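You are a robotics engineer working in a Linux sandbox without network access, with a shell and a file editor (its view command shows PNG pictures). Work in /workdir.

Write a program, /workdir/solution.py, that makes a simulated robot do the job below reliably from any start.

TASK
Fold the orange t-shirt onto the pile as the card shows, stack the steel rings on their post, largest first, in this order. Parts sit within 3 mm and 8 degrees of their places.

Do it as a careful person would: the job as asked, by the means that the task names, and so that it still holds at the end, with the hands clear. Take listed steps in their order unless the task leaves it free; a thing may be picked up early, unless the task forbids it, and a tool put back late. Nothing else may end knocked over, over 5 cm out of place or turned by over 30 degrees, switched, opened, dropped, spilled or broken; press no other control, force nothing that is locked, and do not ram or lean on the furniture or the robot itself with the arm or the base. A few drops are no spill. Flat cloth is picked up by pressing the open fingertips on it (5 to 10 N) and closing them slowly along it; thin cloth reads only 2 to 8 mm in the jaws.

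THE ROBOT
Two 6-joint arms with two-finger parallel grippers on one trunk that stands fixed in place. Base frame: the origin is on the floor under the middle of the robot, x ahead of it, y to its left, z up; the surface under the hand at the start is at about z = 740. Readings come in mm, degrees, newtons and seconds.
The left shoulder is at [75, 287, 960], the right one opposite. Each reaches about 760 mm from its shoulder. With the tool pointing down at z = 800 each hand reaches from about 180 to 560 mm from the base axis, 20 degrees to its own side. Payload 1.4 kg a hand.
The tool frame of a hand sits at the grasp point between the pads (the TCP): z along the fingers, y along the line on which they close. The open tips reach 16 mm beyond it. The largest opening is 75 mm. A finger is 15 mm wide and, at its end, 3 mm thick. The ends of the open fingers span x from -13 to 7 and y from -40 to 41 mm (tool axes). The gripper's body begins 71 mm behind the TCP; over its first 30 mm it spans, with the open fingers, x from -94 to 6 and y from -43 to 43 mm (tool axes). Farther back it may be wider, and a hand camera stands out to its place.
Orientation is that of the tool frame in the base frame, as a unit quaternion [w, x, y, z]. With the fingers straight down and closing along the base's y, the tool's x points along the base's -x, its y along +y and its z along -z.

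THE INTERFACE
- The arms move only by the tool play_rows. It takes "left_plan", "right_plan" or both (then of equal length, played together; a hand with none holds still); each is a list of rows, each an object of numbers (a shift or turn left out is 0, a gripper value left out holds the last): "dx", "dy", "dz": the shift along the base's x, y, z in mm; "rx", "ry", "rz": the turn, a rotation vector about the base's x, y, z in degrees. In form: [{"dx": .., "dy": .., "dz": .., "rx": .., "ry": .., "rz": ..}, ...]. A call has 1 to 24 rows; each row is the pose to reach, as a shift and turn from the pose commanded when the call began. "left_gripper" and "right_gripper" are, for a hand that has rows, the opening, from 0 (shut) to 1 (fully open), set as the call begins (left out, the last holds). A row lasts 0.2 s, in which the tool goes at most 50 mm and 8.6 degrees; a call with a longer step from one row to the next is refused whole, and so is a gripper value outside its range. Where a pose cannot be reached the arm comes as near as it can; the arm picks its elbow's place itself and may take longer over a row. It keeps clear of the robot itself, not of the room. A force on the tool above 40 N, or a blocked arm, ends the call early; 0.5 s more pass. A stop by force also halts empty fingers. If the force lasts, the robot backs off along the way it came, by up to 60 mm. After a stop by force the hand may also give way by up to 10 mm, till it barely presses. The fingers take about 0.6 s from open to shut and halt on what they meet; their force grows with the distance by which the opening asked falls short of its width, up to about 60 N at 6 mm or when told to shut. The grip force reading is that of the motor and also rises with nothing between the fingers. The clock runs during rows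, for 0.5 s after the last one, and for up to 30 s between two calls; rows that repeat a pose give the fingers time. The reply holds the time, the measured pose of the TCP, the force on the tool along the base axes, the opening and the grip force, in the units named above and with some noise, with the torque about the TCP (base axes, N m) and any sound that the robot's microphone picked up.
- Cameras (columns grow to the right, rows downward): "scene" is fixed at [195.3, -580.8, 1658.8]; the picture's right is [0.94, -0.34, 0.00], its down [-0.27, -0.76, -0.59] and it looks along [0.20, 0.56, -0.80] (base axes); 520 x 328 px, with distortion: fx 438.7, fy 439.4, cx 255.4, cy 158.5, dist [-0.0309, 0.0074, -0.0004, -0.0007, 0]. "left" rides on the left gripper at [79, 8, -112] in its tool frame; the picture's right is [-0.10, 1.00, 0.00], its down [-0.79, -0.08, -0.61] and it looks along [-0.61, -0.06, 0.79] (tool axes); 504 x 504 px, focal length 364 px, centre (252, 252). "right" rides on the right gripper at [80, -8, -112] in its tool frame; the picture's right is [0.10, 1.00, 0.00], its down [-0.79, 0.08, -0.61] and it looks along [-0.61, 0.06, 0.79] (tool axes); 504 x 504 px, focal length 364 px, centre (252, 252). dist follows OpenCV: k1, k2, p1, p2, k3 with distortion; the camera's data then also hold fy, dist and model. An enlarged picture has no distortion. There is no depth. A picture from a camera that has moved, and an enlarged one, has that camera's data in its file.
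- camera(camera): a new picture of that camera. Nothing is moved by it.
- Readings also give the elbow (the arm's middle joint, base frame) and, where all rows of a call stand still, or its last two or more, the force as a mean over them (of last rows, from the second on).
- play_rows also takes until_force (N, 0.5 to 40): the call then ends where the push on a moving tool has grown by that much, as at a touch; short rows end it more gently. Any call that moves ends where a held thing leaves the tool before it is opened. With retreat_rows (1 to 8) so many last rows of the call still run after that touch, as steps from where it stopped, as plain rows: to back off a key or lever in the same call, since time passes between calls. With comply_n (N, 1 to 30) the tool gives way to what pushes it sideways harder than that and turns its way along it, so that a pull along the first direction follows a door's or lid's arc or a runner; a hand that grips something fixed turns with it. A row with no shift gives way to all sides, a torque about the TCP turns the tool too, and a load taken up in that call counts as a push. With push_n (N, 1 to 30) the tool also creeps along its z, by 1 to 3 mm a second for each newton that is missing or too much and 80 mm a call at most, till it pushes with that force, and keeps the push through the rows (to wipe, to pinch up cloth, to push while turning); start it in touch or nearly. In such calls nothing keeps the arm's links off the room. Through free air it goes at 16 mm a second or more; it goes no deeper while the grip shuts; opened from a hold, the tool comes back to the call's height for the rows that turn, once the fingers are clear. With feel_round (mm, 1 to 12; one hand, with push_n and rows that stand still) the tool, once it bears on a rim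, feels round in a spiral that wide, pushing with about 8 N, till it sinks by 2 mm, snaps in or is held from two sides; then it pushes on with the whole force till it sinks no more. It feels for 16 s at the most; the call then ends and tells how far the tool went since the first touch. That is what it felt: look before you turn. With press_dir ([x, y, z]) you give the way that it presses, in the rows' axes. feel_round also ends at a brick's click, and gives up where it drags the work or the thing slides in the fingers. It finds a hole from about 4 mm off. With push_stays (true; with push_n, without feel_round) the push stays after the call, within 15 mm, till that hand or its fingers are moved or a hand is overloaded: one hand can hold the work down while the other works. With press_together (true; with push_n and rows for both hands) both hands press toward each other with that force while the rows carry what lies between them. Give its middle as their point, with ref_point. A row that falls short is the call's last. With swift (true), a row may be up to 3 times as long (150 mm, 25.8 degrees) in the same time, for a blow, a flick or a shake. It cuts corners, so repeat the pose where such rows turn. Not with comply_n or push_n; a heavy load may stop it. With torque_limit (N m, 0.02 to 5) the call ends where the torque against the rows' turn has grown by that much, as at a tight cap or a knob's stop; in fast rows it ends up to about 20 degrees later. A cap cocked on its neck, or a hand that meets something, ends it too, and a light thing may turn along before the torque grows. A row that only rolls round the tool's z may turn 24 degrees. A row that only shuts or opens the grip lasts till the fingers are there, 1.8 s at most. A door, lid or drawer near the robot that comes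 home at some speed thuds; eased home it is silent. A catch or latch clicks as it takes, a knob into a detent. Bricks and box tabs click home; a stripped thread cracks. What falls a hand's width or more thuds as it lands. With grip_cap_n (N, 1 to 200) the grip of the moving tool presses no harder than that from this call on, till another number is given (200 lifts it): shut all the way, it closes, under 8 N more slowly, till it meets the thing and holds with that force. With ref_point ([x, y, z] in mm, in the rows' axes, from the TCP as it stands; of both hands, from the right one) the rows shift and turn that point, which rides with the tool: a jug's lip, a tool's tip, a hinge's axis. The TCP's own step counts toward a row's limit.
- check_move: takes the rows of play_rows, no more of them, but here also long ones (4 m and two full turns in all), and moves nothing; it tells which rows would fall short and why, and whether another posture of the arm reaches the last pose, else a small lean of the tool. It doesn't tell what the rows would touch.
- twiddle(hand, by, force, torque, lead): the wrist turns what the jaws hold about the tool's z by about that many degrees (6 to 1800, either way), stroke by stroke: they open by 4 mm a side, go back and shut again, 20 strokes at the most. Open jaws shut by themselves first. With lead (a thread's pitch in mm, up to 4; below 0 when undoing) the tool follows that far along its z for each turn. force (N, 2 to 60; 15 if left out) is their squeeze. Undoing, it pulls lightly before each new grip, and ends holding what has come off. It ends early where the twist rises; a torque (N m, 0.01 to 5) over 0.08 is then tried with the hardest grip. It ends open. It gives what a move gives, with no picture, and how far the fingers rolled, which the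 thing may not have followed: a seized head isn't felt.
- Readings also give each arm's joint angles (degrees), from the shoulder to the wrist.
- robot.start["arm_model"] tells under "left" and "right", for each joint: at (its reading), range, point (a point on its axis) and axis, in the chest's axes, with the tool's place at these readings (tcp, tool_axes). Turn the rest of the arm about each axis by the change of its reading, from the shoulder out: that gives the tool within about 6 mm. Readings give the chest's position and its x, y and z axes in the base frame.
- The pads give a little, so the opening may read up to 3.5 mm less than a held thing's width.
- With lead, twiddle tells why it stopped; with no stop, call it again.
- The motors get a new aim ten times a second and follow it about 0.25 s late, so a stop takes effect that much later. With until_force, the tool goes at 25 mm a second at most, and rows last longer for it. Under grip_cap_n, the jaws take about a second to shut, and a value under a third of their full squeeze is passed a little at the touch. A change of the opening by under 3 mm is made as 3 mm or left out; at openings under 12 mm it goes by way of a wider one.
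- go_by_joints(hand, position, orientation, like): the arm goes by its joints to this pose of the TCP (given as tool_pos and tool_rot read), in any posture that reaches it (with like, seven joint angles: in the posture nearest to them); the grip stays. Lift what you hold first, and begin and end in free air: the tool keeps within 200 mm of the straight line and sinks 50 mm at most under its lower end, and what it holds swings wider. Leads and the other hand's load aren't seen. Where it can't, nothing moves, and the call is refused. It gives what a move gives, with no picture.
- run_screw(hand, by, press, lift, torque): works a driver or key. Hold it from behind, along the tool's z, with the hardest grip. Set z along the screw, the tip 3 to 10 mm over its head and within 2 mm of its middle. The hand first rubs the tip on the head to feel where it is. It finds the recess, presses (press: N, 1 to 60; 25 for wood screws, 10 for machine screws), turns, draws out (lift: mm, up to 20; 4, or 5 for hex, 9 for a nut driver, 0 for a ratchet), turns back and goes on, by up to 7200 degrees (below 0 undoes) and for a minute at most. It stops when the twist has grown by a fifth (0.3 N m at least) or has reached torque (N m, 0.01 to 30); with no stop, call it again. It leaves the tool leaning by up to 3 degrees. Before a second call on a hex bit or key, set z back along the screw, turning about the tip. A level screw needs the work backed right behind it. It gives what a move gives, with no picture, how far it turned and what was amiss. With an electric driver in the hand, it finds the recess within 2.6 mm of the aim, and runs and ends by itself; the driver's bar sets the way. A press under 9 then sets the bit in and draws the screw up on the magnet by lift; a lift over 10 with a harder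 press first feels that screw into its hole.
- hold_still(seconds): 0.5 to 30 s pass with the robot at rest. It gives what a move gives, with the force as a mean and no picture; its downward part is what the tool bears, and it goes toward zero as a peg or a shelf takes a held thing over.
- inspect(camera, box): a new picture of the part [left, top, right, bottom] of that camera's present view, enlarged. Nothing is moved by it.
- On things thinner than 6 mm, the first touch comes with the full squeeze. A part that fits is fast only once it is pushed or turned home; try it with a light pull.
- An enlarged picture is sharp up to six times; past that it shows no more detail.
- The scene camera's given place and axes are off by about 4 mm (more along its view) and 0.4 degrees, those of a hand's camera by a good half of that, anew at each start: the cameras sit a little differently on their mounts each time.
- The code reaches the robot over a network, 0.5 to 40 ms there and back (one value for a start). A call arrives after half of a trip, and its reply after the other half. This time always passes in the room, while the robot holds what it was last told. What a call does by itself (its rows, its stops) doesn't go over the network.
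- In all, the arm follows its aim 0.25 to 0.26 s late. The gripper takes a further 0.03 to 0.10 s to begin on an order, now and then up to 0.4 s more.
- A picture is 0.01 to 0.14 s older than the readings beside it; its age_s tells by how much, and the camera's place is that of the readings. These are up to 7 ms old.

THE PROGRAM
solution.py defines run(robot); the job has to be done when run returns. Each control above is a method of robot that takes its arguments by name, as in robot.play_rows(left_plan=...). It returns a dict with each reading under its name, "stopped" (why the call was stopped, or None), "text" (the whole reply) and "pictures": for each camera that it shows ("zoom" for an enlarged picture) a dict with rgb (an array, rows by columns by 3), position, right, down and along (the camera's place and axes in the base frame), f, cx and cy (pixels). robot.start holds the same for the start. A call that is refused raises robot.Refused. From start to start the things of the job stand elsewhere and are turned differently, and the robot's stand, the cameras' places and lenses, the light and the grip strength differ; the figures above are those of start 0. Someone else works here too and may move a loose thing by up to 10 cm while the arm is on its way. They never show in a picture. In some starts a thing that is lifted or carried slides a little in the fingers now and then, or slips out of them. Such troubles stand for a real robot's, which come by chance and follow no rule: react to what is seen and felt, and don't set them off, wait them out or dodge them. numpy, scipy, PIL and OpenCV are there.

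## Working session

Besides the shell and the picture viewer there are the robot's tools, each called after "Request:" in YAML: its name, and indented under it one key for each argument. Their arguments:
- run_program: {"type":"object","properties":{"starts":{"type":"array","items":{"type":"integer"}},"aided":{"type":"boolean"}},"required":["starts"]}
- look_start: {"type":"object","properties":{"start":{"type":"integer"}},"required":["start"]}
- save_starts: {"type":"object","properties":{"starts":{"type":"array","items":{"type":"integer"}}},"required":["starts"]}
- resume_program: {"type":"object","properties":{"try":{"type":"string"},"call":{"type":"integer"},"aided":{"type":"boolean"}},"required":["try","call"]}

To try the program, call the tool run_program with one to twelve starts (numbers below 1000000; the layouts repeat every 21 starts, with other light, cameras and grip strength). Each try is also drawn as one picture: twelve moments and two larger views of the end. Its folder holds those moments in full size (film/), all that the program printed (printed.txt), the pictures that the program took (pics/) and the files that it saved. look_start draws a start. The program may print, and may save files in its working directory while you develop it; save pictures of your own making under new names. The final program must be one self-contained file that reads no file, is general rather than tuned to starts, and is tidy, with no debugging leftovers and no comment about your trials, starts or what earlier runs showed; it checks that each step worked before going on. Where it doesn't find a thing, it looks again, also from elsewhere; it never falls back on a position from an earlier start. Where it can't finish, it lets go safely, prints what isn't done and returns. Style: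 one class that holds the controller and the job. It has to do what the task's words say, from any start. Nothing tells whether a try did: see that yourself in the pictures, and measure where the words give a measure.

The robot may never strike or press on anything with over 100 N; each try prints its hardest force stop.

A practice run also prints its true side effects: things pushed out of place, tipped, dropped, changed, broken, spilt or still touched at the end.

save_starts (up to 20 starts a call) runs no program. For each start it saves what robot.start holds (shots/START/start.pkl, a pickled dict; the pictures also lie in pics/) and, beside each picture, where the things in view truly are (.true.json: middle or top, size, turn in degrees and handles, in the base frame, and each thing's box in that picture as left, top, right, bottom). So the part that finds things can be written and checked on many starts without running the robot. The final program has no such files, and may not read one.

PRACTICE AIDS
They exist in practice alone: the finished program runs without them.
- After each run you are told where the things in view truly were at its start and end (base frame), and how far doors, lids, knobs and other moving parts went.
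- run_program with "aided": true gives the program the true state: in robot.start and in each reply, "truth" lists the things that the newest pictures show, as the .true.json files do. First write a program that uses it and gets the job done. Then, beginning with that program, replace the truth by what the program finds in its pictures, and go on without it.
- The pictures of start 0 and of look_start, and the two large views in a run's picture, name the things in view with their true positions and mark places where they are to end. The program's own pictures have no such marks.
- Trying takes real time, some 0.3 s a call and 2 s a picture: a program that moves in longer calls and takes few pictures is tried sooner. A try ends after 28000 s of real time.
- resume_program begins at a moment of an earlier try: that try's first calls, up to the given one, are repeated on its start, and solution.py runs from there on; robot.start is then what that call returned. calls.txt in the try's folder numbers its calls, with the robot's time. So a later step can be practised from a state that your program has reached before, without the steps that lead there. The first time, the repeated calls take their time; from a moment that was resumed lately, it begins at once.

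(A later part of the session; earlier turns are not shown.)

```bash
cd /workdir && cat src/40_rings.py
```

```text
    # ---------------------------------------------------------- seeing rings

    @staticmethod
    def ring_edges(centre, size, eye, rot=np.eye(3), count=48):
        """The rim and the hole on a ring's top face, and its lower rim where it faces the eye."""
        toward = (eye - centre) @ rot
        bearing = np.arctan2(toward[..., 1:2], toward[..., :1])
        whole = np.linspace(0, 2 * np.pi, count, endpoint=False)
        angle = bearing + np.r_[whole, whole[::2], np.linspace(-1, 1, count // 4)]
        radius = np.repeat([size / 2, HOLE / 2, size / 2], [count, count // 2, count // 4])
        level = np.repeat([THICK / 2, -THICK / 2], [count + count // 2, count // 4]) + 0 * angle
        points = np.stack([radius * np.cos(angle), radius * np.sin(angle), level], -1)
        tangents = np.stack([-np.sin(angle), np.cos(angle), 0 * angle], -1)
        return centre[..., None, :] + points @ rot.T, tangents @ rot.T

    def fit_ring(self, view, size, guesses, spread):
        """The best of the guessed centres, refined: centre, tilt, and how well it fits."""
        scores = self.evidence(view, self.grain(view), *self.ring_edges(guesses, size, view['eye']))

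        def outline(x):
            return self.traced(view, *self.ring_edges(x[:3], size, view['eye'], turn([*x[3:], 0]), 96))

        x, share = self.snap(self.tones(view), outline, np.r_[guesses[scores.argmax()], 0, 0],
                             spread, (6, 3, 2, 2), 0.03)
        return x[:3], x[3:], share

    @staticmethod
    def blueness(view):
        rgb = cv2.GaussianBlur(view['rgb'], (0, 0), 0.7)
        return (rgb[..., 2] - rgb[..., 0]) / (rgb[..., 2] + rgb[..., 0] + 30)

    def rough_plate(self, view):
        """Centre and turn of the largest blue patch on the table that is about the plate's size."""
        count, labels, stats, _ = cv2.connectedComponentsWithStats(
            cv2.morphologyEx((self.blueness(view) > 0.25).astype(np.uint8), cv2.MORPH_CLOSE, np.ones((5, 5))))
        for i in 1 + np.argsort(-stats[1:, 4]):
            points = self.ground(view, np.argwhere(labels == i)[:, ::-1], PLATE_TOP)[:, :2]
            centre, sides, angle = cv2.minAreaRect(points.astype(np.float32))
            if np.abs(vec(*sides) - PLATE).max() < 12:
                return vec(*centre, PLATE_TOP), angle
        return None

    def fit_plate(self, view, centre, axes, doubt):
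        """The post's foot, the plate's axes and how well they fit, all as this camera reads them."""
        run = np.linspace(-0.47, 0.47, 30)[:, None]
        ways = [turn([0, 0, 90 * k])[:, 0] for k in range(4)]
        points = PLATE * np.vstack([run * way + np.cross(way, UP) / 2 for way in ways])
        tangents = np.repeat(ways, len(run), 0)

        def outline(x):
            rot = turn(x[3:]) @ axes
            return self.traced(view, x[:3] + points @ rot.T, tangents @ rot.T)

        x, share = self.snap(self.blueness(view), outline, np.r_[centre, 0, 0, 0],
                             vec(15, 15, 10, doubt, doubt, 2 * doubt), (36, 16, 6, 3, 2), 0.05, falling=True)
        return x[:3], turn(x[3:]) @ axes, share

    def rings_in(self, view, plate):
        """What looks like a loose ring in a view from above, and the clutter on the table."""
        rgb, places, seen = self.from_above(view, view['rgb'], TABLE + THICK, (300, 790), (-540, 200))
        grain = self.grain(dict(rgb=rgb)) * seen[..., None]
        x, y = np.meshgrid(*[np.arange(-36, 37)] * 2)
        double, radii = 2 * np.arctan2(y, x), np.arange(13, 33)

        def circle(radius):
            band = np.exp(-2 * (np.hypot(x, y) - radius) ** 2)
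            return sum(cv2.filter2D(grain[..., k], -1, band * part(double) / band.sum())
                       for k, part in enumerate((np.cos, np.sin)))

        scores = np.dstack([circle(radius) for radius in radii]) + 0.4 * circle(HOLE / 2)[..., None]
        best, rings = scores.max(2) * (apart(places, plate) > 38), []
        while best.max() > 0.6:
            peak = np.unravel_index(best.argmax(), best.shape)
            size = min(RINGS, key=lambda size: abs(np.log(size / 2 / radii[scores[peak].argmax()])))
            rings.append(dict(centre=places[peak] - UP * THICK / 2, size=size, score=best.max()))
            best[apart(places, places[peak]) < size / 2 + 12] = 0
        return rings, self.clutter(rgb, places, seen, plate, rings)

    @staticmethod
    def clutter(rgb, places, seen, plate, rings):
        """Points on all that isn't bare table, each at the height that it may reach."""
        tone = np.log(cv2.GaussianBlur(rgb, (0, 0), 2) + 10)
        tone -= np.median(tone[seen & (places[..., 0] > 430) & (places[..., 0] < 680)], axis=0)
        odd = ((np.ptp(tone, axis=2) > 0.13) | (tone.mean(2) < -1.0)) & seen
        tops = TALL * cv2.morphologyEx(odd.astype(np.uint8), cv2.MORPH_OPEN, np.ones((9, 9)))
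        known = [(ring['centre'], ring['size'] / 2, TABLE + THICK) for ring in rings]
        known += [(plate, 40, PLATE_TOP), (plate, RINGS[0] / 2, PLATE_TOP + 36), (plate, 7, PLATE_TOP + POST)]
        for centre, radius, _ in known:
            tops[apart(places, centre) < radius + 18] = 0
        for centre, radius, top in known:
            tops[apart(places, centre) < radius] = top
        points = np.dstack([places[..., :2], tops])[::5, ::5].reshape(-1, 3)
        return points[points[:, 2] > 0]

    def survey(self, viewpoints):
        """Looks over the post and the rings with the right hand's camera."""
        self.park('left')
        views = []
        for x, y in viewpoints:
            self.travel({'right': (vec(x, y, 975), attitude(0))}, 0, hold=1)
            view = self.look('right')
            plate = self.rough_plate(view)
            views.append((view, plate))
            self.plate = self.plate or plate
        found = [self.rings_in(view, (plate or self.plate)[0]) for view, plate in views] if self.plate else []
        self.loose = []
        for (view, _), (rings, own) in zip(views, found):
            tall = np.vstack([clutter[clutter[:, 2] == TALL] for _, clutter in found])
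            hidden = ~self.in_sight(view, self.project(view, tall * (1, 1, 0) + TABLE * UP))
            clutter = np.vstack([own, tall[hidden]])
            for ring in rings:
                others = apart(clutter, ring['centre']) > ring['size'] / 2 + 2
                self.loose.append(dict(ring, clutter=clutter[others] - flat(ring['centre'])))

    # --------------------------------------------------------- stacking rings

    def room(self, place, rot, width, clutter):
        """The least gap between the hand, with its fingertips at a place, and what stands around."""
        shell = [(x, side * (width / 2 + 3 + 0.3 * back), 16 - back) for back in np.linspace(0, 87, 8)
                 for x in (7, -3 - 0.45 * back, -13 - 0.93 * back) for side in (1, -1)]
        shell += [(x, y, -71) for x in (-94, -44, 6) for y in (-25, 0, 25)]
        shell += [(x, y, z) for x in (30, 62, 98) for y in (-26, 0, 26) for z in (-95, -130)]
        points = place + (shell - TIP) @ rot.T
        centre, axes = self.frame(self.pile)
        pile = [centre + axes @ (u, v, TALL + 10 - TABLE) for u in np.linspace(-125, 125, 26)
                for v in np.linspace(-105, 105, 22)]
        things = np.vstack([clutter, pile])
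        things = things[apart(things, place) < 200]
        gaps = np.maximum(apart(points[:, None], things), points[:, None, 2] - things[:, 2])
        return gaps.min(initial=100)

    def grasp_for(self, hand, centre, size, clutter, leans=LEANS, bend=48):
        """Room, lean and attitude of the most upright grasp that the hand has room for."""
        place, bearing, best = flat(centre) + (TABLE + 3) * UP, self.bearing(hand, centre), None
        for lean in leans:
            for swing in (0, 20, -20, 40, -40, 60, -60, 80, -80, 100, -100):
                rot = attitude(bearing + swing, 0, lean)
                if self.can_reach(hand, place, rot, bend):
                    grasp = self.room(place, rot, min(size + 22, OPEN), clutter), lean, rot
                    if grasp[0] > 12:
                        return grasp
                    best = grasp if best is None or grasp[0] > best[0] + 2 else best
        return best

    def best_grasp(self, ring):
        """Hand, lean and attitude for taking a ring; the right hand, upright, if it can."""
        clutter, options = ring['clutter'] + flat(ring['centre']), []
        for hand in ('right', 'left'):
            grasp = (self.grasp_for(hand, ring['centre'], ring['size'], clutter)
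                     or self.grasp_for(hand, ring['centre'], ring['size'], clutter, LEANS[-2:], 36))
            if grasp:
                options.append((grasp[1] + 10 * (hand == 'left') + 5 * max(12 - grasp[0], 0), hand, *grasp[1:]))
            if options and options[0][0] < 10:
                break
        if not options:
            raise RuntimeError('a ring lies out of reach')
        return min(options, key=lambda option: option[0])[1:]

    def ring_near(self, hand, size, centre, span):
        """The ring of this size that lies on the table about here, as the hand's camera sees it."""
        steps = np.linspace(-span, span, 2 * span // 3 * 2 + 1)
        guesses = centre + [(x, y, 0) for x in steps for y in steps]
        found, _, share = self.fit_ring(self.look(hand), size, guesses, vec(6, 6, 5, 4, 4))
        return found if share > 0.5 and abs(found[2] - TABLE - THICK / 2) < 26 else None

    def holds(self, hand, size):
        return abs(self.opening(hand) - size + 1.5) < 3.5

    @staticmethod
    def tips_for(centre, lean, rot, height=0):
        """Where the fingertips hold a ring on the table, or the place this high on their way to it."""
        low = flat(centre + rot @ (TIP - (-4 + 0.12 * lean, 0, 12))) + (TABLE + 0.17 * lean) * UP
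        return low + rot[:, 2] * height / rot[2, 2]

    def pick_ring(self, ring):
        """Takes a ring off the table, looking at it on the way down. Gives the hand and its lean."""
        size = ring['size']
        for _ in range(3):
            hand, lean, rot = self.best_grasp(ring)
            self.park('right' if hand == 'left' else 'left')
            self.travel({hand: (self.tips_for(ring['centre'], lean, rot, CARRY - TABLE), rot)},
                        min(size + 22, OPEN), hold=1)
            centre = self.ring_near(hand, size, flat(ring['centre']) + (TABLE + THICK / 2) * UP, 51)
            if centre is None:
                return None
            ring['centre'] = centre
            if self.can_reach(hand, self.tips_for(centre, lean, rot), rot):
                break
        self.move({hand: (self.tips_for(centre, lean, rot, 32), rot)}, pace=25, hold=1)
        self.settle([hand], 5, 1)
        centre = self.ring_near(hand, size, centre, 18)
        if centre is not None:
            self.touch_down({hand: (self.tips_for(centre, lean, rot), rot)}, 2)
            self.grip([hand], 0, 2)
            self.taken_at[hand] = self.pose(hand)
            if not self.holds(hand, size):
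                self.grip([hand], min(size + 22, OPEN), 2)
        self.rise(hand)
        return (hand, lean) if self.holds(hand, size) else None

    def bring_near(self, ring, hand, lean):
        """Puts the held ring down left of the pile, where the right hand can take it upright."""
        size = ring['size']
        tops = [(other['centre'], TABLE + THICK) for other in self.loose if other['size'] != size]
        clutter = np.array([flat(centre) + (x, y, top) for centre, top in tops + [(self.plate[0], TALL)]
                            for x in (-30, 0, 30) for y in (-30, 0, 30)])
        spots = [vec(x, self.pile[1] + y, TABLE + THICK / 2)
                 for x in range(280, 440, 30) for y in range(165, 320, 30)]
        for spot in sorted(spots, key=lambda spot: apart(spot, self.plate[0])):
            if apart(clutter, spot).min() < 60:
                continue
            down = self.grasp_for(hand, spot, size, clutter, [lean])
            up = self.grasp_for('right', spot, size, clutter, [0], 56)
            if down and up and min(down[0], up[0]) > 12:
                break
        else:
            raise RuntimeError('no free place to take a ring afresh')
        place, rot = self.tips_for(spot, lean, down[2]), down[2]
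        self.travel({hand: (flat(place) + CARRY * UP, rot)})
        if not self.holds(hand, size):
            return False
        self.move({hand: (place + 25 * UP, rot)}, pace=25)
        self.touch_down({hand: (place, rot)}, 2)
        self.grip([hand], min(size + 22, OPEN), 2)
        self.rise(hand)
        ring.update(centre=spot, clutter=clutter - flat(spot))
        return True

    def sight_post(self):
        """Finds the post from close by, in the attitude in which the rings will go onto it."""
        foot, angle = self.plate
        for _ in range(2):
            grasps = (self.grasp_for('right', foot, RINGS[0], np.zeros((0, 3)), [0], bend) for bend in (60, 54, 48, 36))
            rot = next(filter(None, grasps), (0, 0, attitude(self.bearing('right', foot))))[2]
            self.travel({'right': (flat(foot) + CARRY * UP, rot)}, OPEN, hold=1)
            foot, angle = self.rough_plate(self.look('right')) or (foot, angle)
        self.move({'right': (foot + (POST + 14) * UP, rot)}, pace=25, hold=1)
        view = self.look('right', CLOSE_UP)
        foot, angle = self.rough_plate(view) or (foot, angle)
        foot, axes, share = self.fit_plate(view, foot, turn([0, 0, angle]), 4)
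        self.rise('right')
        self.plate, self.post = ((foot, angle), (foot, axes, rot)) if share > 0.6 else (None, None)

    def sight_hole(self, size):
        """The lower mouth of the held ring's hole in the tool, the way from it to the post's top,
        and the ring's tilt against the plate. A ring's bevel makes it seem farther off, the smaller it is."""
        view = self.look('right', CLOSE_UP)
        tcp, rot = self.pose('right', point=TCP)
        foot, axes, plate_share = self.fit_plate(view, *self.post[:2], 0.6)
        guesses = tcp + [(x, y, z) for x in range(-22, 12) for y in range(-4, 5) for z in range(0, 26)] @ rot.T
        centre, tilt, ring_share = self.fit_ring(view, size, guesses, vec(4, 4, 4, 5, 5))
        if min(plate_share, ring_share) < 0.4:
            return None
        normal = turn([*tilt, 0])[:, 2]
        mouth = centre - normal * THICK / 2 + 0.095 * (RINGS[0] - size) * unit(view['eye'] - centre)
        level = turn(np.degrees(np.cross(axes[:, 2], UP)))
        self.post = foot, *self.post[1:]
        return ((mouth - tcp) @ rot, level @ (foot + POST * axes[:, 2] - mouth),
                np.degrees(np.cross(normal, axes[:, 2])))

    def line_up(self, size, rot):
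        """Brings the held ring's hole just over the post, by sight. Gives the gap that is left."""
        hand, mouth = 'right', vec(-5, 0, 18)
        self.move({hand: (self.post[0] + (POST + 18) * UP, rot)}, pace=20, point=mouth, hold=1)
        for tried in range(8):
            seen = self.sight_hole(size) if self.holds(hand, size) else None
            if seen is None:
                return None
            mouth, way, tilt = seen[0], seen[1] - self.drift, seen[2]
            if tried and -11 < way[2] and np.hypot(*way[:2]) < 1 + 0.15 * tried:
                return -way[2]
            if not tried and np.linalg.norm(tilt) > 3:
                rot = turn(tilt * min(1, 10 / np.linalg.norm(tilt))) @ rot
            place = self.pose(hand, point=mouth)[0] + way + (6 if tried else 8) * UP
            self.goal[hand] = self.solve(hand, place, rot, self.goal[hand], mouth)
            self.alight([hand])
        return None

    def thread_ring(self, size, seat):
        """Lowers the held ring over the post and leaves it at its seat.

        Where it lands on the post's top instead, the next try allows for the hand's drift on the way down."""
        hand, (foot, _, rot) = 'right', self.post
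        self.travel({hand: (flat(foot) + CARRY * UP, rot)})
        for _ in range(4):
            gap = self.line_up(size, rot) if self.holds(hand, size) else None
            if gap is not None:
                self.nudge(hand, -(gap + 18) * UP)
                seen = self.sight_hole(size) if self.holds(hand, size) else None
                if seen is not None and seen[1][2] > 7 and np.hypot(*seen[1][:2]) < 3.5:
                    self.nudge(hand, flat(seen[1]) - max(POST - seat - seen[1][2], 1) * UP, 8)
                    self.grip([hand], min(size + 16, OPEN), 2)
                elif seen is not None:
                    self.drift = 0.6 * self.drift - 0.4 * np.clip(flat(seen[1]), -4, 4)
            self.rise(hand)
            if not self.holds(hand, size):
                break

    def is_stacked(self, size, seat):
        """Whether a ring of this size lies level on the post at its seat."""
        foot, axes, rot = self.post
        self.move({'right': (foot + (POST + 28) * UP, rot)}, OPEN, hold=1)
        view = self.look('right', CLOSE_UP)
        foot, axes, _ = self.fit_plate(view, foot, axes, 1.5)
        place = foot + (seat + THICK / 2) * axes[:, 2]
        guesses = place + [(x, y, 0) for x in range(-3, 4) for y in range(-3, 4)]
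        centre, _, share = self.fit_ring(view, size, guesses, vec(3, 3, 3, 3, 3))
        self.rise('right')
        return share > 0.45 and np.linalg.norm(centre - place) < 6

    def stack_ring(self, size, seat):
        """Tries to get the likeliest ring of this size onto the post."""
        def promise(ring):
            misses = sum(apart(ring['centre'], place) < 30 for place in self.missed)
            return ring['score'] - 0.3 * misses - 0.7 * (ring['size'] != size)

        likely = [ring for ring in self.loose if abs(ring['size'] - size) < 10 * (len(self.missed) > 1) + 1]
        if not likely:
            self.missed.append(FREE)
            return False
        ring = dict(max(likely, key=promise), size=size)
        self.missed.append(ring['centre'])
        for _ in range(3):
            grasp = self.pick_ring(ring)
            if grasp is None:
                return False
            if grasp == ('right', 0):
                self.thread_ring(size, seat)
                if not self.holds('right', size):
                    return self.is_stacked(size, seat)
            if not self.bring_near(ring, *grasp):
                return False
        return False

    def stack_rings(self):
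        self.bend = 35
        for tried in range(4):
            self.survey(VIEWPOINTS[tried % 2])
            if self.plate is not None:
                self.sight_post()
            if self.post is not None:
                break
        else:
            raise RuntimeError('the post was not found')
        for count, size in enumerate(RINGS):
            self.missed = []
            for tried in range(8):
                if self.stack_ring(size, count * THICK):
                    break
                self.survey(VIEWPOINTS[tried % 2])
            else:
                raise RuntimeError(f'the {size:.0f} mm ring is not on the post')
            self.loose = [ring for ring in self.loose if ring['size'] != size]

    # ---------------------------------------------------------------- the job

    def withdraw(self):
        """Puts back whatever the hands still hold, and takes them clear."""
        laden = {hand: pose for hand, pose in self.taken_at.items()
                 if self.opening(hand) > 1.4 and self.state[hand + '_grip_force'] > 10}
        if laden:
            self.move_by(laden, 50 * UP, pace=25)
            self.travel({hand: (flat(place) + CARRY * UP, rot) for hand, (place, rot) in laden.items()})
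            self.move({hand: (place + 25 * UP, rot) for hand, (place, rot) in laden.items()}, pace=25)
            self.touch_down(laden, 2)
            self.grip(laden, OPEN, 2)
        for hand in HANDS:
            self.rise(hand)
            self.park(hand)

    def run(self):
        steps = {'folding the shirt onto the pile': self.fold_shirt, 'stacking the rings': self.stack_rings}
        try:
            for name, step in list(steps.items()):
                step()
                del steps[name]
        except (RuntimeError, ValueError, self.robot.Refused) as trouble:
            print(f'Not done: {" and ".join(steps)} ({trouble}).')
        self.withdraw()


def run(robot):
    Job(robot).run()
```

```bash
cd /workdir && cat src/20_sight.py src/30_cloth_sight.py; cat dev/c3.py dev/r2.py mkc.sh mk.sh
```

```text
    # --------------------------------------------------------------- pictures

    def look(self, camera, box=None):
        """A picture with its camera's place; the box, if given, is enlarged."""
        if box is None:
            picture = self.call('camera', camera=camera)['pictures'][camera]
        else:
            box = [int(side) for side in box]
            picture = self.call('inspect', camera=camera, box=box)['pictures']['zoom']
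        pivot = self.state.get(camera + '_tool_pos', picture['position'])
        return dict(rgb=np.asarray(picture['rgb'], np.float32), eye=vec(*picture['position']),
                    axes=np.column_stack([picture[k] for k in ('right', 'down', 'along')]),
                    f=picture['f'], centre=vec(picture['cx'], picture['cy']) - 0.5,
                    pivot=vec(*pivot), on_hand=camera in HANDS, cast=self.cast[camera])

    @staticmethod
    def corrected(view, swing, shift=0):
        """The view of a camera that is truly turned about its pivot, and shifted, by this much."""
        rot = turn(swing)
        return dict(view, axes=rot @ view['axes'],
                    eye=view['pivot'] + shift + rot @ (view['eye'] - view['pivot']))

    @staticmethod
    def project(view, points):
        d = (points - view['eye']) @ view['axes']
        return view['f'] * d[..., :2] / np.maximum(d[..., 2:], 1) + view['centre']

    @staticmethod
    def ground(view, pixels, height):
        """Where the rays through pixels meet a level."""
        flat = (pixels - view['centre']) / view['f']
        rays = np.concatenate([flat, np.ones_like(flat[..., :1])], -1) @ view['axes'].T
        return view['eye'] + rays * (height - view['eye'][2]) / np.minimum(rays[..., 2:], -1e-3)

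    @staticmethod
    def sample(image, pixels):
        grid = pixels.astype(np.float32)
        return cv2.remap(image, grid[..., 0], grid[..., 1], cv2.INTER_LINEAR,
                         borderMode=cv2.BORDER_REPLICATE)

    def traced(self, view, points, tangents):
        """Pixels of an outline, and its normals there."""
        pixels = self.project(view, points)
        along = self.project(view, points + 0.01 * tangents) - pixels
        along /= np.linalg.norm(along, axis=-1, keepdims=True) + 1e-12
        return pixels, along[..., ::-1] * [-1, 1]

    @staticmethod
    def tones(view):
        return np.log(cv2.GaussianBlur(view['rgb'], (0, 0), 0.8) + 25)

    def grain(self, view):
        """The direction of the edge at each pixel, as a doubled angle that fades where there is none."""
        gy, gx = np.gradient(self.tones(view), axis=(0, 1))
        xx, xy, yy = (cv2.GaussianBlur((a * b).sum(2), (0, 0), 0.9)
                      for a, b in ((gx, gx), (gx, gy), (gy, gy)))
        return np.dstack([xx - yy, 2 * xy]) / (xx + yy + 6e-4)[..., None]

    def evidence(self, view, grain, points, tangents):
        """For each of many outlines, how well it lies on edges: from 0 to 1."""
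        pixels, normal = self.traced(view, points, tangents)
        seen = self.sample(grain, pixels)
        fit = seen[..., 0] * (normal[..., 0] ** 2 - normal[..., 1] ** 2)
        fit += seen[..., 1] * 2 * normal[..., 0] * normal[..., 1]
        return (fit * ((pixels >= 0) & (pixels < grain.shape[1::-1])).all(-1)).mean(-1)

    def snap(self, image, outline, start, spread, reaches, least, falling=False):
        """Fits the parameters of an outline to the nearest edges across it.

        Gives them with the share of the outline that ends up on an edge."""
        x = start
        for reach in reaches:
            pixels, normal = outline(x)
            steps = np.arange(-reach - 0.75, reach + 0.8, 0.5)
            cuts = self.sample(image, pixels[:, None] + normal[:, None] * steps[:, None])
            rise = cuts[:, 2:] - cuts[:, :-2]
            power = -rise if falling else np.linalg.norm(rise, axis=-1)
            steps, index = steps[1:-1], np.arange(len(pixels))
            best = np.clip((power / (1 + (steps / reach) ** 2)).argmax(1), 1, len(steps) - 2)
            a, b, c = (power[index, best + k] for k in (-1, 0, 1))
            across = steps[best] + np.clip(0.25 * (a - c) / np.minimum(a - 2 * b + c, -1e-9), -1, 1)
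            found = pixels + normal * across[:, None]
            good = (b > least) & ((found > 2) & (found < vec(*image.shape[1::-1]) - 3)).all(1)

            def misses(x):
                off = ((outline(x)[0] - found) * normal).sum(1)[good] / (0.3 + 0.1 * reach)
                return np.r_[np.sign(off) * np.sqrt(np.log1p(off ** 2)), (x - start) / spread]

            x = least_squares(misses, x, x_scale=spread, max_nfev=15).x
        return x, (np.abs(misses(x)[:-len(x)]) < 1.3).sum() / len(pixels)

    @staticmethod
    def in_sight(view, pixels):
        """Which pixels lie in the picture and clear of the camera's own shut fingers."""
        across, down = np.moveaxis((pixels - view['centre']) / view['f'], -1, 0)
        clear = (np.abs(across) > 0.72 * (down + 0.21)) & (down < 0.38) | (not view['on_hand'])
        return clear & ((pixels >= 2) & (pixels < vec(*view['rgb'].shape[1::-1]) - 3)).all(-1)

    def from_above(self, view, image, height, xs, ys):
        """An image of the view laid on a level, the places of its pixels, and which of them are seen."""
        places = np.dstack(np.meshgrid(np.arange(*xs), np.arange(*ys), [height], indexing='ij'))
        pixels = self.project(view, places)
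        return self.sample(image, pixels), places, self.in_sight(view, pixels)

    # ----------------------------------------------------------- seeing cloth

    @staticmethod
    def cloth(view):
        """1 where the picture shows orange cloth, print and all, else 0."""
        red, green, blue = cv2.split(cv2.GaussianBlur(view['rgb'], (0, 0), 0.8))
        least = np.clip(0.34 + 0.6 * view['cast'], 0.46, 0.62)
        warm = ((red - blue > least * (red + 10)) & (green > 0.36 * red) & (red > 50)).astype(np.uint8)
        warm = cv2.morphologyEx(warm, cv2.MORPH_OPEN, np.ones((3, 3)))
        outlines = cv2.findContours(warm, cv2.RETR_EXTERNAL, cv2.CHAIN_APPROX_NONE)[0]
        return cv2.drawContours(warm, outlines, -1, 1, cv2.FILLED).astype(np.float32)

    def rim(self, view):
        """The pixels at which the cloth borders on the bare table."""
        cloth = self.cloth(view)
        bare = ((view['rgb'].min(2) > 60) & (cloth == 0)).astype(np.uint8)
        bare = cv2.dilate(cv2.erode(bare, np.ones((3, 3))), np.ones((9, 9)))
        pixels = np.argwhere((cv2.dilate(cloth, np.ones((3, 3))) > cv2.erode(cloth, np.ones((3, 3))))
                             & (bare > 0))[:, ::-1]
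        return pixels[self.in_sight(view, pixels)]

    @staticmethod
    def frame(pose):
        """Origin on the table, and axes, of a thing at x, y and yaw."""
        return vec(pose[0], pose[1], TABLE), turn([0, 0, pose[2]])

    def ahead(self, pose, distance):
        return pose + distance * vec(*self.frame(pose)[1][:2, 0], 0)

    def local(self, pose, points):
        origin, axes = self.frame(pose)
        return ((points - origin) @ axes)[..., :2]

    @staticmethod
    def outside(points, outline):
        """How far points lie outside an outline; below zero within it."""
        sides = np.roll(outline, -1, 0) - outline
        ways = points[:, None] - outline
        ways -= np.clip((ways * sides).sum(-1) / (sides ** 2).sum(-1), 0, 1)[..., None] * sides
        nearest = np.linalg.norm(ways, axis=-1).argmin(1)
        way, side = ways[np.arange(len(points)), nearest], sides[nearest]
        return np.linalg.norm(way, axis=1) * np.sign(side[:, 0] * way[:, 1] - side[:, 1] * way[:, 0])

    def locate(self, view, outline, height):
        """The rough pose at which an outline covers cloth best, and how well it does: up to 1."""
        cloth, places, seen = self.from_above(view, self.cloth(view), height, (0, 900, 4), (-600, 800, 4))
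        signs, middle, best = np.float32((2 * cloth - 1) * seen), outline.mean(0), (None, -1)
        for yaw in range(-28, 29, 4):
            rot = turn([0, 0, yaw])[:2, :2]
            corners = np.int32((outline - middle) @ rot.T / 4 + 90.5)[:, ::-1]
            stamp = cv2.fillPoly(np.zeros((181, 181), np.float32), [corners], 1)
            scores = cv2.filter2D(signs, -1, 2 * stamp - cv2.dilate(stamp, np.ones((15, 15))),
                                  borderType=cv2.BORDER_CONSTANT)
            scores /= cv2.dilate(stamp, np.ones((15, 15))).sum()
            if scores.max() > best[1]:
                place = places.reshape(-1, 3)[scores.argmax(), :2] - rot @ middle
                best = vec(*place, yaw), scores.max()
        return best

    def fit_outline(self, views, outline, height, poses, trust=1.0, known=None):
        """One pose of an outline that suits all views, each of which has shown it at a rough pose.

        Also gives how the first view's camera is truly turned and shifted."""
        rims = []
        for view, pose in zip(views, poses):
            pixels = self.rim(view)
            near = np.abs(self.outside(self.local(pose, self.ground(view, pixels, height)), outline)) < 30
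            rims.append(pixels[near][::1 + near.sum() // 200])
        doubts = np.concatenate([np.repeat([3.0 if view['on_hand'] else 0.4, 4.0], 3) for view in views])

        def misses(x, scale):
            off = np.concatenate([
                self.outside(self.local(x, self.ground(self.corrected(view, *skew), pixels, height)), outline)
                for view, pixels, skew in zip(views, rims, x[3:].reshape(-1, 2, 3))])
            return np.r_[np.sign(off) * np.sqrt(np.log1p((off / scale) ** 2)), trust * x[3:] / doubts,
                         [] if known is None else (x[:3] - known) * (3, 3, 15)]

        x = np.r_[poses[0], 0 * doubts]
        for scale in (15, 5, 2):
            x = least_squares(misses, x, args=[scale], max_nfev=20).x
        return x[:3], x[3:9].reshape(2, 3)

    def fit_box(self, points, yaw, size):
        """Pose and size of the rectangle, about this large and turned by about this yaw, that a rim follows."""
        centre, _, angle = cv2.minAreaRect(np.float32(points[:, :2]))
        pose = vec(*centre, (angle - yaw + 45) % 90 - 45 + yaw)
        x = least_squares(lambda x: np.r_[self.outside(self.local(x, points), BOX * x[3:]), x[3:] - size],
                          np.r_[pose, np.ptp(self.local(pose, points), axis=0)], loss='soft_l1', f_scale=3).x
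        return x[:3], x[3:]

    def fit_part(self, view, outline, pose, spot):
        """Where a spot on a flat outline, expected at a pose, lies in a view from close by; or None."""
        points = self.local(pose, self.ground(view, self.rim(view), TABLE + 3))
        points = points[apart(points, spot) < 110][::4]
        if len(points) < 60:
            return None
        shift = min(np.mgrid[-64:65:8, -64:65:8].reshape(2, -1).T,
                    key=lambda shift: np.abs(self.outside(points[::3] - shift, outline)).clip(0, 10).mean())
        fit = least_squares(
            lambda x: np.r_[self.outside(spot + (points - x[:2] - spot) @ turn([0, 0, x[2]])[:2, :2], outline), x[2]],
            vec(*shift, 0), loss='soft_l1', f_scale=3)
        origin, axes = self.frame(pose)
        return origin + axes[:, :2] @ (spot + fit.x[:2]) if (np.abs(fit.fun) < 7).mean() > 0.7 else None

    def print_in(self, view, height):
        """Pose of the folded shirt whose round print, half of it yellow, is wholly in view; or None."""
        (red, green, blue), cloth = cv2.split(cv2.GaussianBlur(view['rgb'], (0, 0), 0.8)), self.cloth(view) > 0
        if not cloth.any():
            return None
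        yellow = (green / (red + 1) > 0.45 + np.median((green / (red + 1))[cloth]) / 2) & (blue < 0.7 * green)
        yellow, places, seen = self.from_above(view, np.float32(yellow & cloth), height, (140, 540), (-480, 100))
        yellow = cv2.morphologyEx(np.float32(yellow * seen > 0.5), cv2.MORPH_OPEN, np.ones((3, 3)))
        middle = places.reshape(-1, 3)[cv2.blur(yellow, (61, 61)).argmax()]
        points = places[(yellow > 0) & (apart(places, middle) < 60), :2]
        if not 1300 < len(points) < 3600:
            return None
        diagonal = np.linalg.eigh(np.cov(points.T))[1][:, 1]
        return vec(*points.mean(0), (heading(diagonal) + 45) % 180 - 90)

import traceback
def run(robot):
    quiet(); b=C(robot); k=startno()//21%12
    b.o=[dict(short=76,bite=70,end=35,sweep=90),dict(short=88,bite=75,end=33,sweep=94),dict(short=98,bite=75,end=30,sweep=100)][k%3]; print(b.o)
    try:
        b.run()
    except Exception: print(traceback.format_exc())
    print('END',b.state['clock'],time.time()-b.t0)
H='right'
class R2(Dev):
    def keep(s,name,view): 
        s.k+=1; pickle.dump(dict(view,rgb=view['rgb'].astype(np.uint8),rot=s.pose(H)[1],truth=s.state.get('truth'),post=s.post,opening=s.opening(H)),open(f'v{s.k:03d}_{name}.pkl','wb'))
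    def look(s,c,box=None):
        v=Job.look(s,c,box); s.keep('zoom' if box else c,v); return v
    def tr(s,size): return [A(*t['centre'],t['tilt']) for t in s.state.get('truth',[]) if 'ring' in t['name'] and t['size'][0]==size]
    def survey(s,vp):
        Job.survey(s,vp); print('survey',s.plate,[(int(r['size']),r['centre'][:2].astype(int).tolist(),round(float(r['score']),2)) for r in s.loose])
    def fit_ring(s,v,size,*a):
        r=Job.fit_ring(s,v,size,*a); print(f'  ring v{s.k}',r[0],r[1],round(r[2],2),'true',s.tr(size)); return r
    def fit_plate(s,*a):
        r=Job.fit_plate(s,*a); print('  plate',r[0],np.degrees(r[1][:2,2]),round(r[2],2)); return r
    def sight_hole(s,size):
        r=Job.sight_hole(s,size)
        if r: t=s.tr(size); print('  HOLE mouth',r[0],'way',r[1],'tilt',r[2],'miss',s.miss(H),'F',s.state['right_force'],'drift',s.drift,'TOP',t and t[0][:3]+r[1]-6*UP)
        return r
    def best_grasp(s,ring):
        r=Job.best_grasp(s,ring); print('PICK',ring['size'],ring['centre'],r[0],r[1],round((heading(r[2][:,1])-90-s.bearing(r[0],ring['centre'])+180)%360-180)); return r
    def pick_ring(s,ring):
        r=Job.pick_ring(s,ring); s.log(f'picked {r}',r[0] if r else H); return r
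    def touch_down(s,t,*a,**k):
        Job.touch_down(s,t,*a,**k)
        for h in t: s.log('down',h)
    def withdraw(s):
        Job.withdraw(s); s.cam('scene'); print('RINGS',[s.tr(z) for z in RINGS])
    def is_stacked(s,*a):
        r=Job.is_stacked(s,*a); s.log(f'STACKED {a} {r}',H); return r
#!/bin/bash
cd /workdir; ./mk.sh src/00_head.py src/10_motion.py src/20_sight.py src/30_cloth_sight.py src/35_fold.py src/40_rings.py dev/base.py dev/c.py "$@"
#!/bin/bash
cd /workdir; cat "$@" > solution.py; python3 -m py_compile solution.py
```

```bash
cd /workdir && grep -n "survey" runs/037_start3092/log.txt | head -3; awk '/survey/{f=1} f' runs/037_start3092/log.txt | grep -v "^  plate" | cut -c1-260 | tail -n +1 | grep -n -E "PICK|picked|STOP|STACKED|survey|Not done|down" | head -70
```

```text
78:survey (array([471.1, -86.3, 748. ]), 1.0748095512390137) [(58, [475, -184], 1.25), (40, [547, -215], 1.13), (31, [661, -267], 1.01), (58, [470, -180], 1.28), (49, [585, -75], 1.03), (40, [542, -210], 0.67)]
193:survey (array([476.5, -83.9, 746. ]), 1.327331304550171) [(31, [715, -334], 1.01)]
197:survey (array([476.5, -83.9, 746. ]), 1.327331304550171) [(31, [712, -334], 1.05)]
1:survey (array([471.1, -86.3, 748. ]), 1.0748095512390137) [(58, [475, -184], 1.25), (40, [547, -215], 1.13), (31, [661, -267], 1.01), (58, [470, -180], 1.28), (49, [585, -75], 1.03), (40, [542, -210], 0.67)]
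2:PICK 58.0 [ 470. -180.  746.] right 0 -20
5:[189] down t=280.8 rt=1848 tip=[ 479.4 -181.9  739.6] err=[1.3 0.2 1.5] [-0.  -0.3 -0.1] z=[0.0, -0.0, -1.0] F=[1.8, 0.6, 6.5] o=75.1
6:[191] picked ('right', 0) t=283.7 rt=1852 tip=[ 479.4 -181.   851. ] err=[ 1.4  1.1 -9. ] [-0.2 -0.2  0.6] z=[0.0, -0.0, -1.0] F=[0.0, 0.6, -3.5] o=57.1
32:[223] STACKED (58.0, 0.0) True t=328.2 rt=1951 tip=[480.8 -83.1 862.1] err=[3.3 1.4 2.1] [ 0.3 -0.8 -0.2] z=[0.01, 0.01, -1.0] F=[-4.0, -1.2, 0.5] o=74.2
33:PICK 49.0 [585. -75. 746.] right 30 20
36:[230] down t=340.3 rt=1970 tip=[600.5 -75.5 741.9] err=[-6.7 -3.   1. ] [-0.5  1.3 -0.1] z=[0.35, 0.33, -0.88] F=[-3.8, -1.8, 5.8] o=71.0
37:[232] picked ('right', 30) t=343.7 rt=1975 tip=[604.5 -74.2 845.7] err=[ -2.6  -1.8 -14.3] [-0.4  1.2 -0.5] z=[0.35, 0.33, -0.88] F=[-3.7, -0.9, -2.2] o=47.0
38:[239] down t=354.5 rt=1997 tip=[369.9  87.2 743.6] err=[-4.3 -8.6  1. ] [-1.2  0.9 -0.2] z=[0.48, 0.08, -0.88] F=[-1.8, -1.3, 3.1] o=47.0
39:PICK 49.0 [370.   94.9 746. ] right 0 80
42:[250] down t=371.6 rt=2022 tip=[377.2  85.8 741.9] err=[ 4.7 -1.1  2.8] [ 0.2 -0.1 -0.5] z=[0.0, 0.0, -1.0] F=[0.4, 0.2, 4.3] o=70.8
43:[252] picked ('right', 0) t=375.0 rt=2028 tip=[377.5  83.7 852.8] err=[ 4.9 -3.3 -7.2] [-0.4  0.2  0. ] z=[0.0, 0.0, -1.0] F=[0.4, -0.4, -1.9] o=47.0
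59:[274] STACKED (49.0, 12.0) True t=410.9 rt=2112 tip=[490.6 -84.7 870.2] err=[13.2 -0.4 10.2] [ 1.1 -2.4 -0.7] z=[0.04, 0.02, -1.0] F=[-1.9, -0.7, 0.3] o=75.1
60:PICK 40.0 [ 547. -215.  746.] right 14 0
63:[281] down t=422.0 rt=2130 tip=[ 559.7 -214.   743.3] err=[ 2.6 -0.5  1.9] [ 0.2  0.2 -0.3] z=[0.24, 0.04, -0.97] F=[-0.1, 0.5, 1.6] o=62.1
64:[283] picked ('right', 14) t=425.4 rt=2135 tip=[ 562.1 -213.3  852.9] err=[ 5.   0.2 -7.1] [-0.1 -0.1  0.3] z=[0.24, 0.04, -0.97] F=[-0.8, 0.2, -2.2] o=38.9
65:[287] down t=433.5 rt=2150 tip=[371.2  95.1 744.6] err=[-0.4 -0.2  2. ] [-0.2  0.1  0.1] z=[0.24, 0.05, -0.97] F=[-2.1, -0.2, 9.0] o=38.9
66:STOP 288 stopped in row 1 (right hand): the force on the tool passed its limit at 40 N (the readings are from after the stop); the commanded pose is now the measured one
67:PICK 40.0 [370.   94.9 746. ] right 0 80
70:[296] down t=446.5 rt=2170 tip=[365.   98.  741.1] err=[2.4 0.8 2.9] [ 0.3 -0.2 -0.2] z=[0.0, 0.0, -1.0] F=[1.9, 3.0, 9.4] o=62.1
71:[298] picked ('right', 0) t=449.9 rt=2176 tip=[363.7  99.4 853. ] err=[ 1.1  2.2 -7. ] [-0.1  0.   0.6] z=[0.01, 0.02, -1.0] F=[0.3, 0.0, -2.2] o=38.9
83:[316] STACKED (40.0, 24.0) True t=479.5 rt=2246 tip=[485.7 -83.1 865.3] err=[8.2 1.6 5.3] [ 0.4 -1.2 -0.2] z=[0.02, 0.01, -1.0] F=[0.7, 0.4, -0.6] o=75.1
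84:PICK 31.0 [ 661. -267.  746.] right 38 -40
87:[321] picked None t=492.4 rt=2272 tip=[ 663.  -261.4  864.3] err=[5.9 2.8 4.3] [ 0.1 -0.8 -0. ] z=[0.5, -0.37, -0.78] F=[-0.5, -0.1, -1.7] o=53.1
88:survey (array([476.5, -83.9, 746. ]), 1.327331304550171) [(31, [715, -334], 1.01)]
89:PICK 31.0 [ 715. -334.  746.] right 46 0
91:[327] picked None t=514.1 rt=2326 tip=[ 597.  -326.8  866.5] err=[ 0.1  1.  -1.3] [-0.6  0.3  0.2] z=[0.71, -0.04, -0.7] F=[0.8, -0.1, 0.3] o=52.8
92:survey (array([476.5, -83.9, 746. ]), 1.327331304550171) [(31, [712, -334], 1.05)]
93:PICK 31.0 [ 712. -334.  746.] right 46 0
96:[339] picked None t=553.5 rt=2402 tip=[ 698.5 -375.4  863.1] err=[1.4 1.9 3.1] [-0.5 -0.2  0.4] z=[0.72, -0.04, -0.69] F=[-2.5, -0.1, -2.3] o=53.1
97:survey (array([476.5, -83.9, 746. ]), 1.327331304550171) [(31, [722, -341], 0.98)]
98:PICK 31.0 [ 722. -341.  746.] right 46 0
100:PICK 31.0 [ 735.4 -384.5  734.2] right 52 0
102:[347] picked None t=583.7 rt=2460 tip=[ 592.2 -364.7  867.3] err=[ 2.8  1.5 -1.5] [-0.   0.4 -0.4] z=[0.78, -0.1, -0.62] F=[3.7, -0.3, -0.5] o=53.1
103:survey (array([476.5, -83.9, 746. ]), 1.327331304550171) [(31, [710, -333], 1.03)]
104:PICK 31.0 [ 710. -333.  746.] right 46 0
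107:[359] picked None t=623.4 rt=2532 tip=[ 702.2 -375.6  863.5] err=[4.  1.8 3.5] [-0.5 -0.9  0.3] z=[0.73, -0.04, -0.68] F=[0.5, -0.3, -0.9] o=53.4
108:survey (array([476.5, -83.9, 746. ]), 1.327331304550171) [(31, [718, -339], 1.01)]
109:PICK 31.0 [ 718. -339.  746.] right 46 0
111:[365] picked None t=647.9 rt=2580 tip=[ 600.3 -328.   868.5] err=[0.3 4.  0.7] [-0.4  0.6  0.3] z=[0.71, -0.04, -0.7] F=[-0.2, 0.4, 1.1] o=52.8
112:survey (array([476.5, -83.9, 746. ]), 1.327331304550171) [(31, [711, -334], 1.08), (40, [483, -57], 0.65)]
113:PICK 31.0 [483. -57. 746.] right 0 60
115:[373] picked None t=676.9 rt=2633 tip=[481.1 -55.2 858.8] err=[-1.9  2.8 -1.2] [-0.3  0.1  0.5] z=[0.02, 0.01, -1.0] F=[-5.2, -3.6, -1.0] o=52.8
116:survey (array([476.5, -83.9, 746. ]), 1.327331304550171) [(31, [715, -338], 1.0)]
117:PICK 31.0 [ 715. -338.  746.] right 46 0
119:[379] picked None t=702.8 rt=2677 tip=[ 596.7 -330.   869. ] err=[-0.3  1.1  1.1] [-0.5  0.4  0.2] z=[0.71, -0.05, -0.7] F=[0.9, -0.3, 1.6] o=53.1
120:survey (array([476.5, -83.9, 746. ]), 1.327331304550171) [(31, [711, -333], 1.03)]
121:Not done: stacking the rings (the 31 mm ring is not on the post).
```

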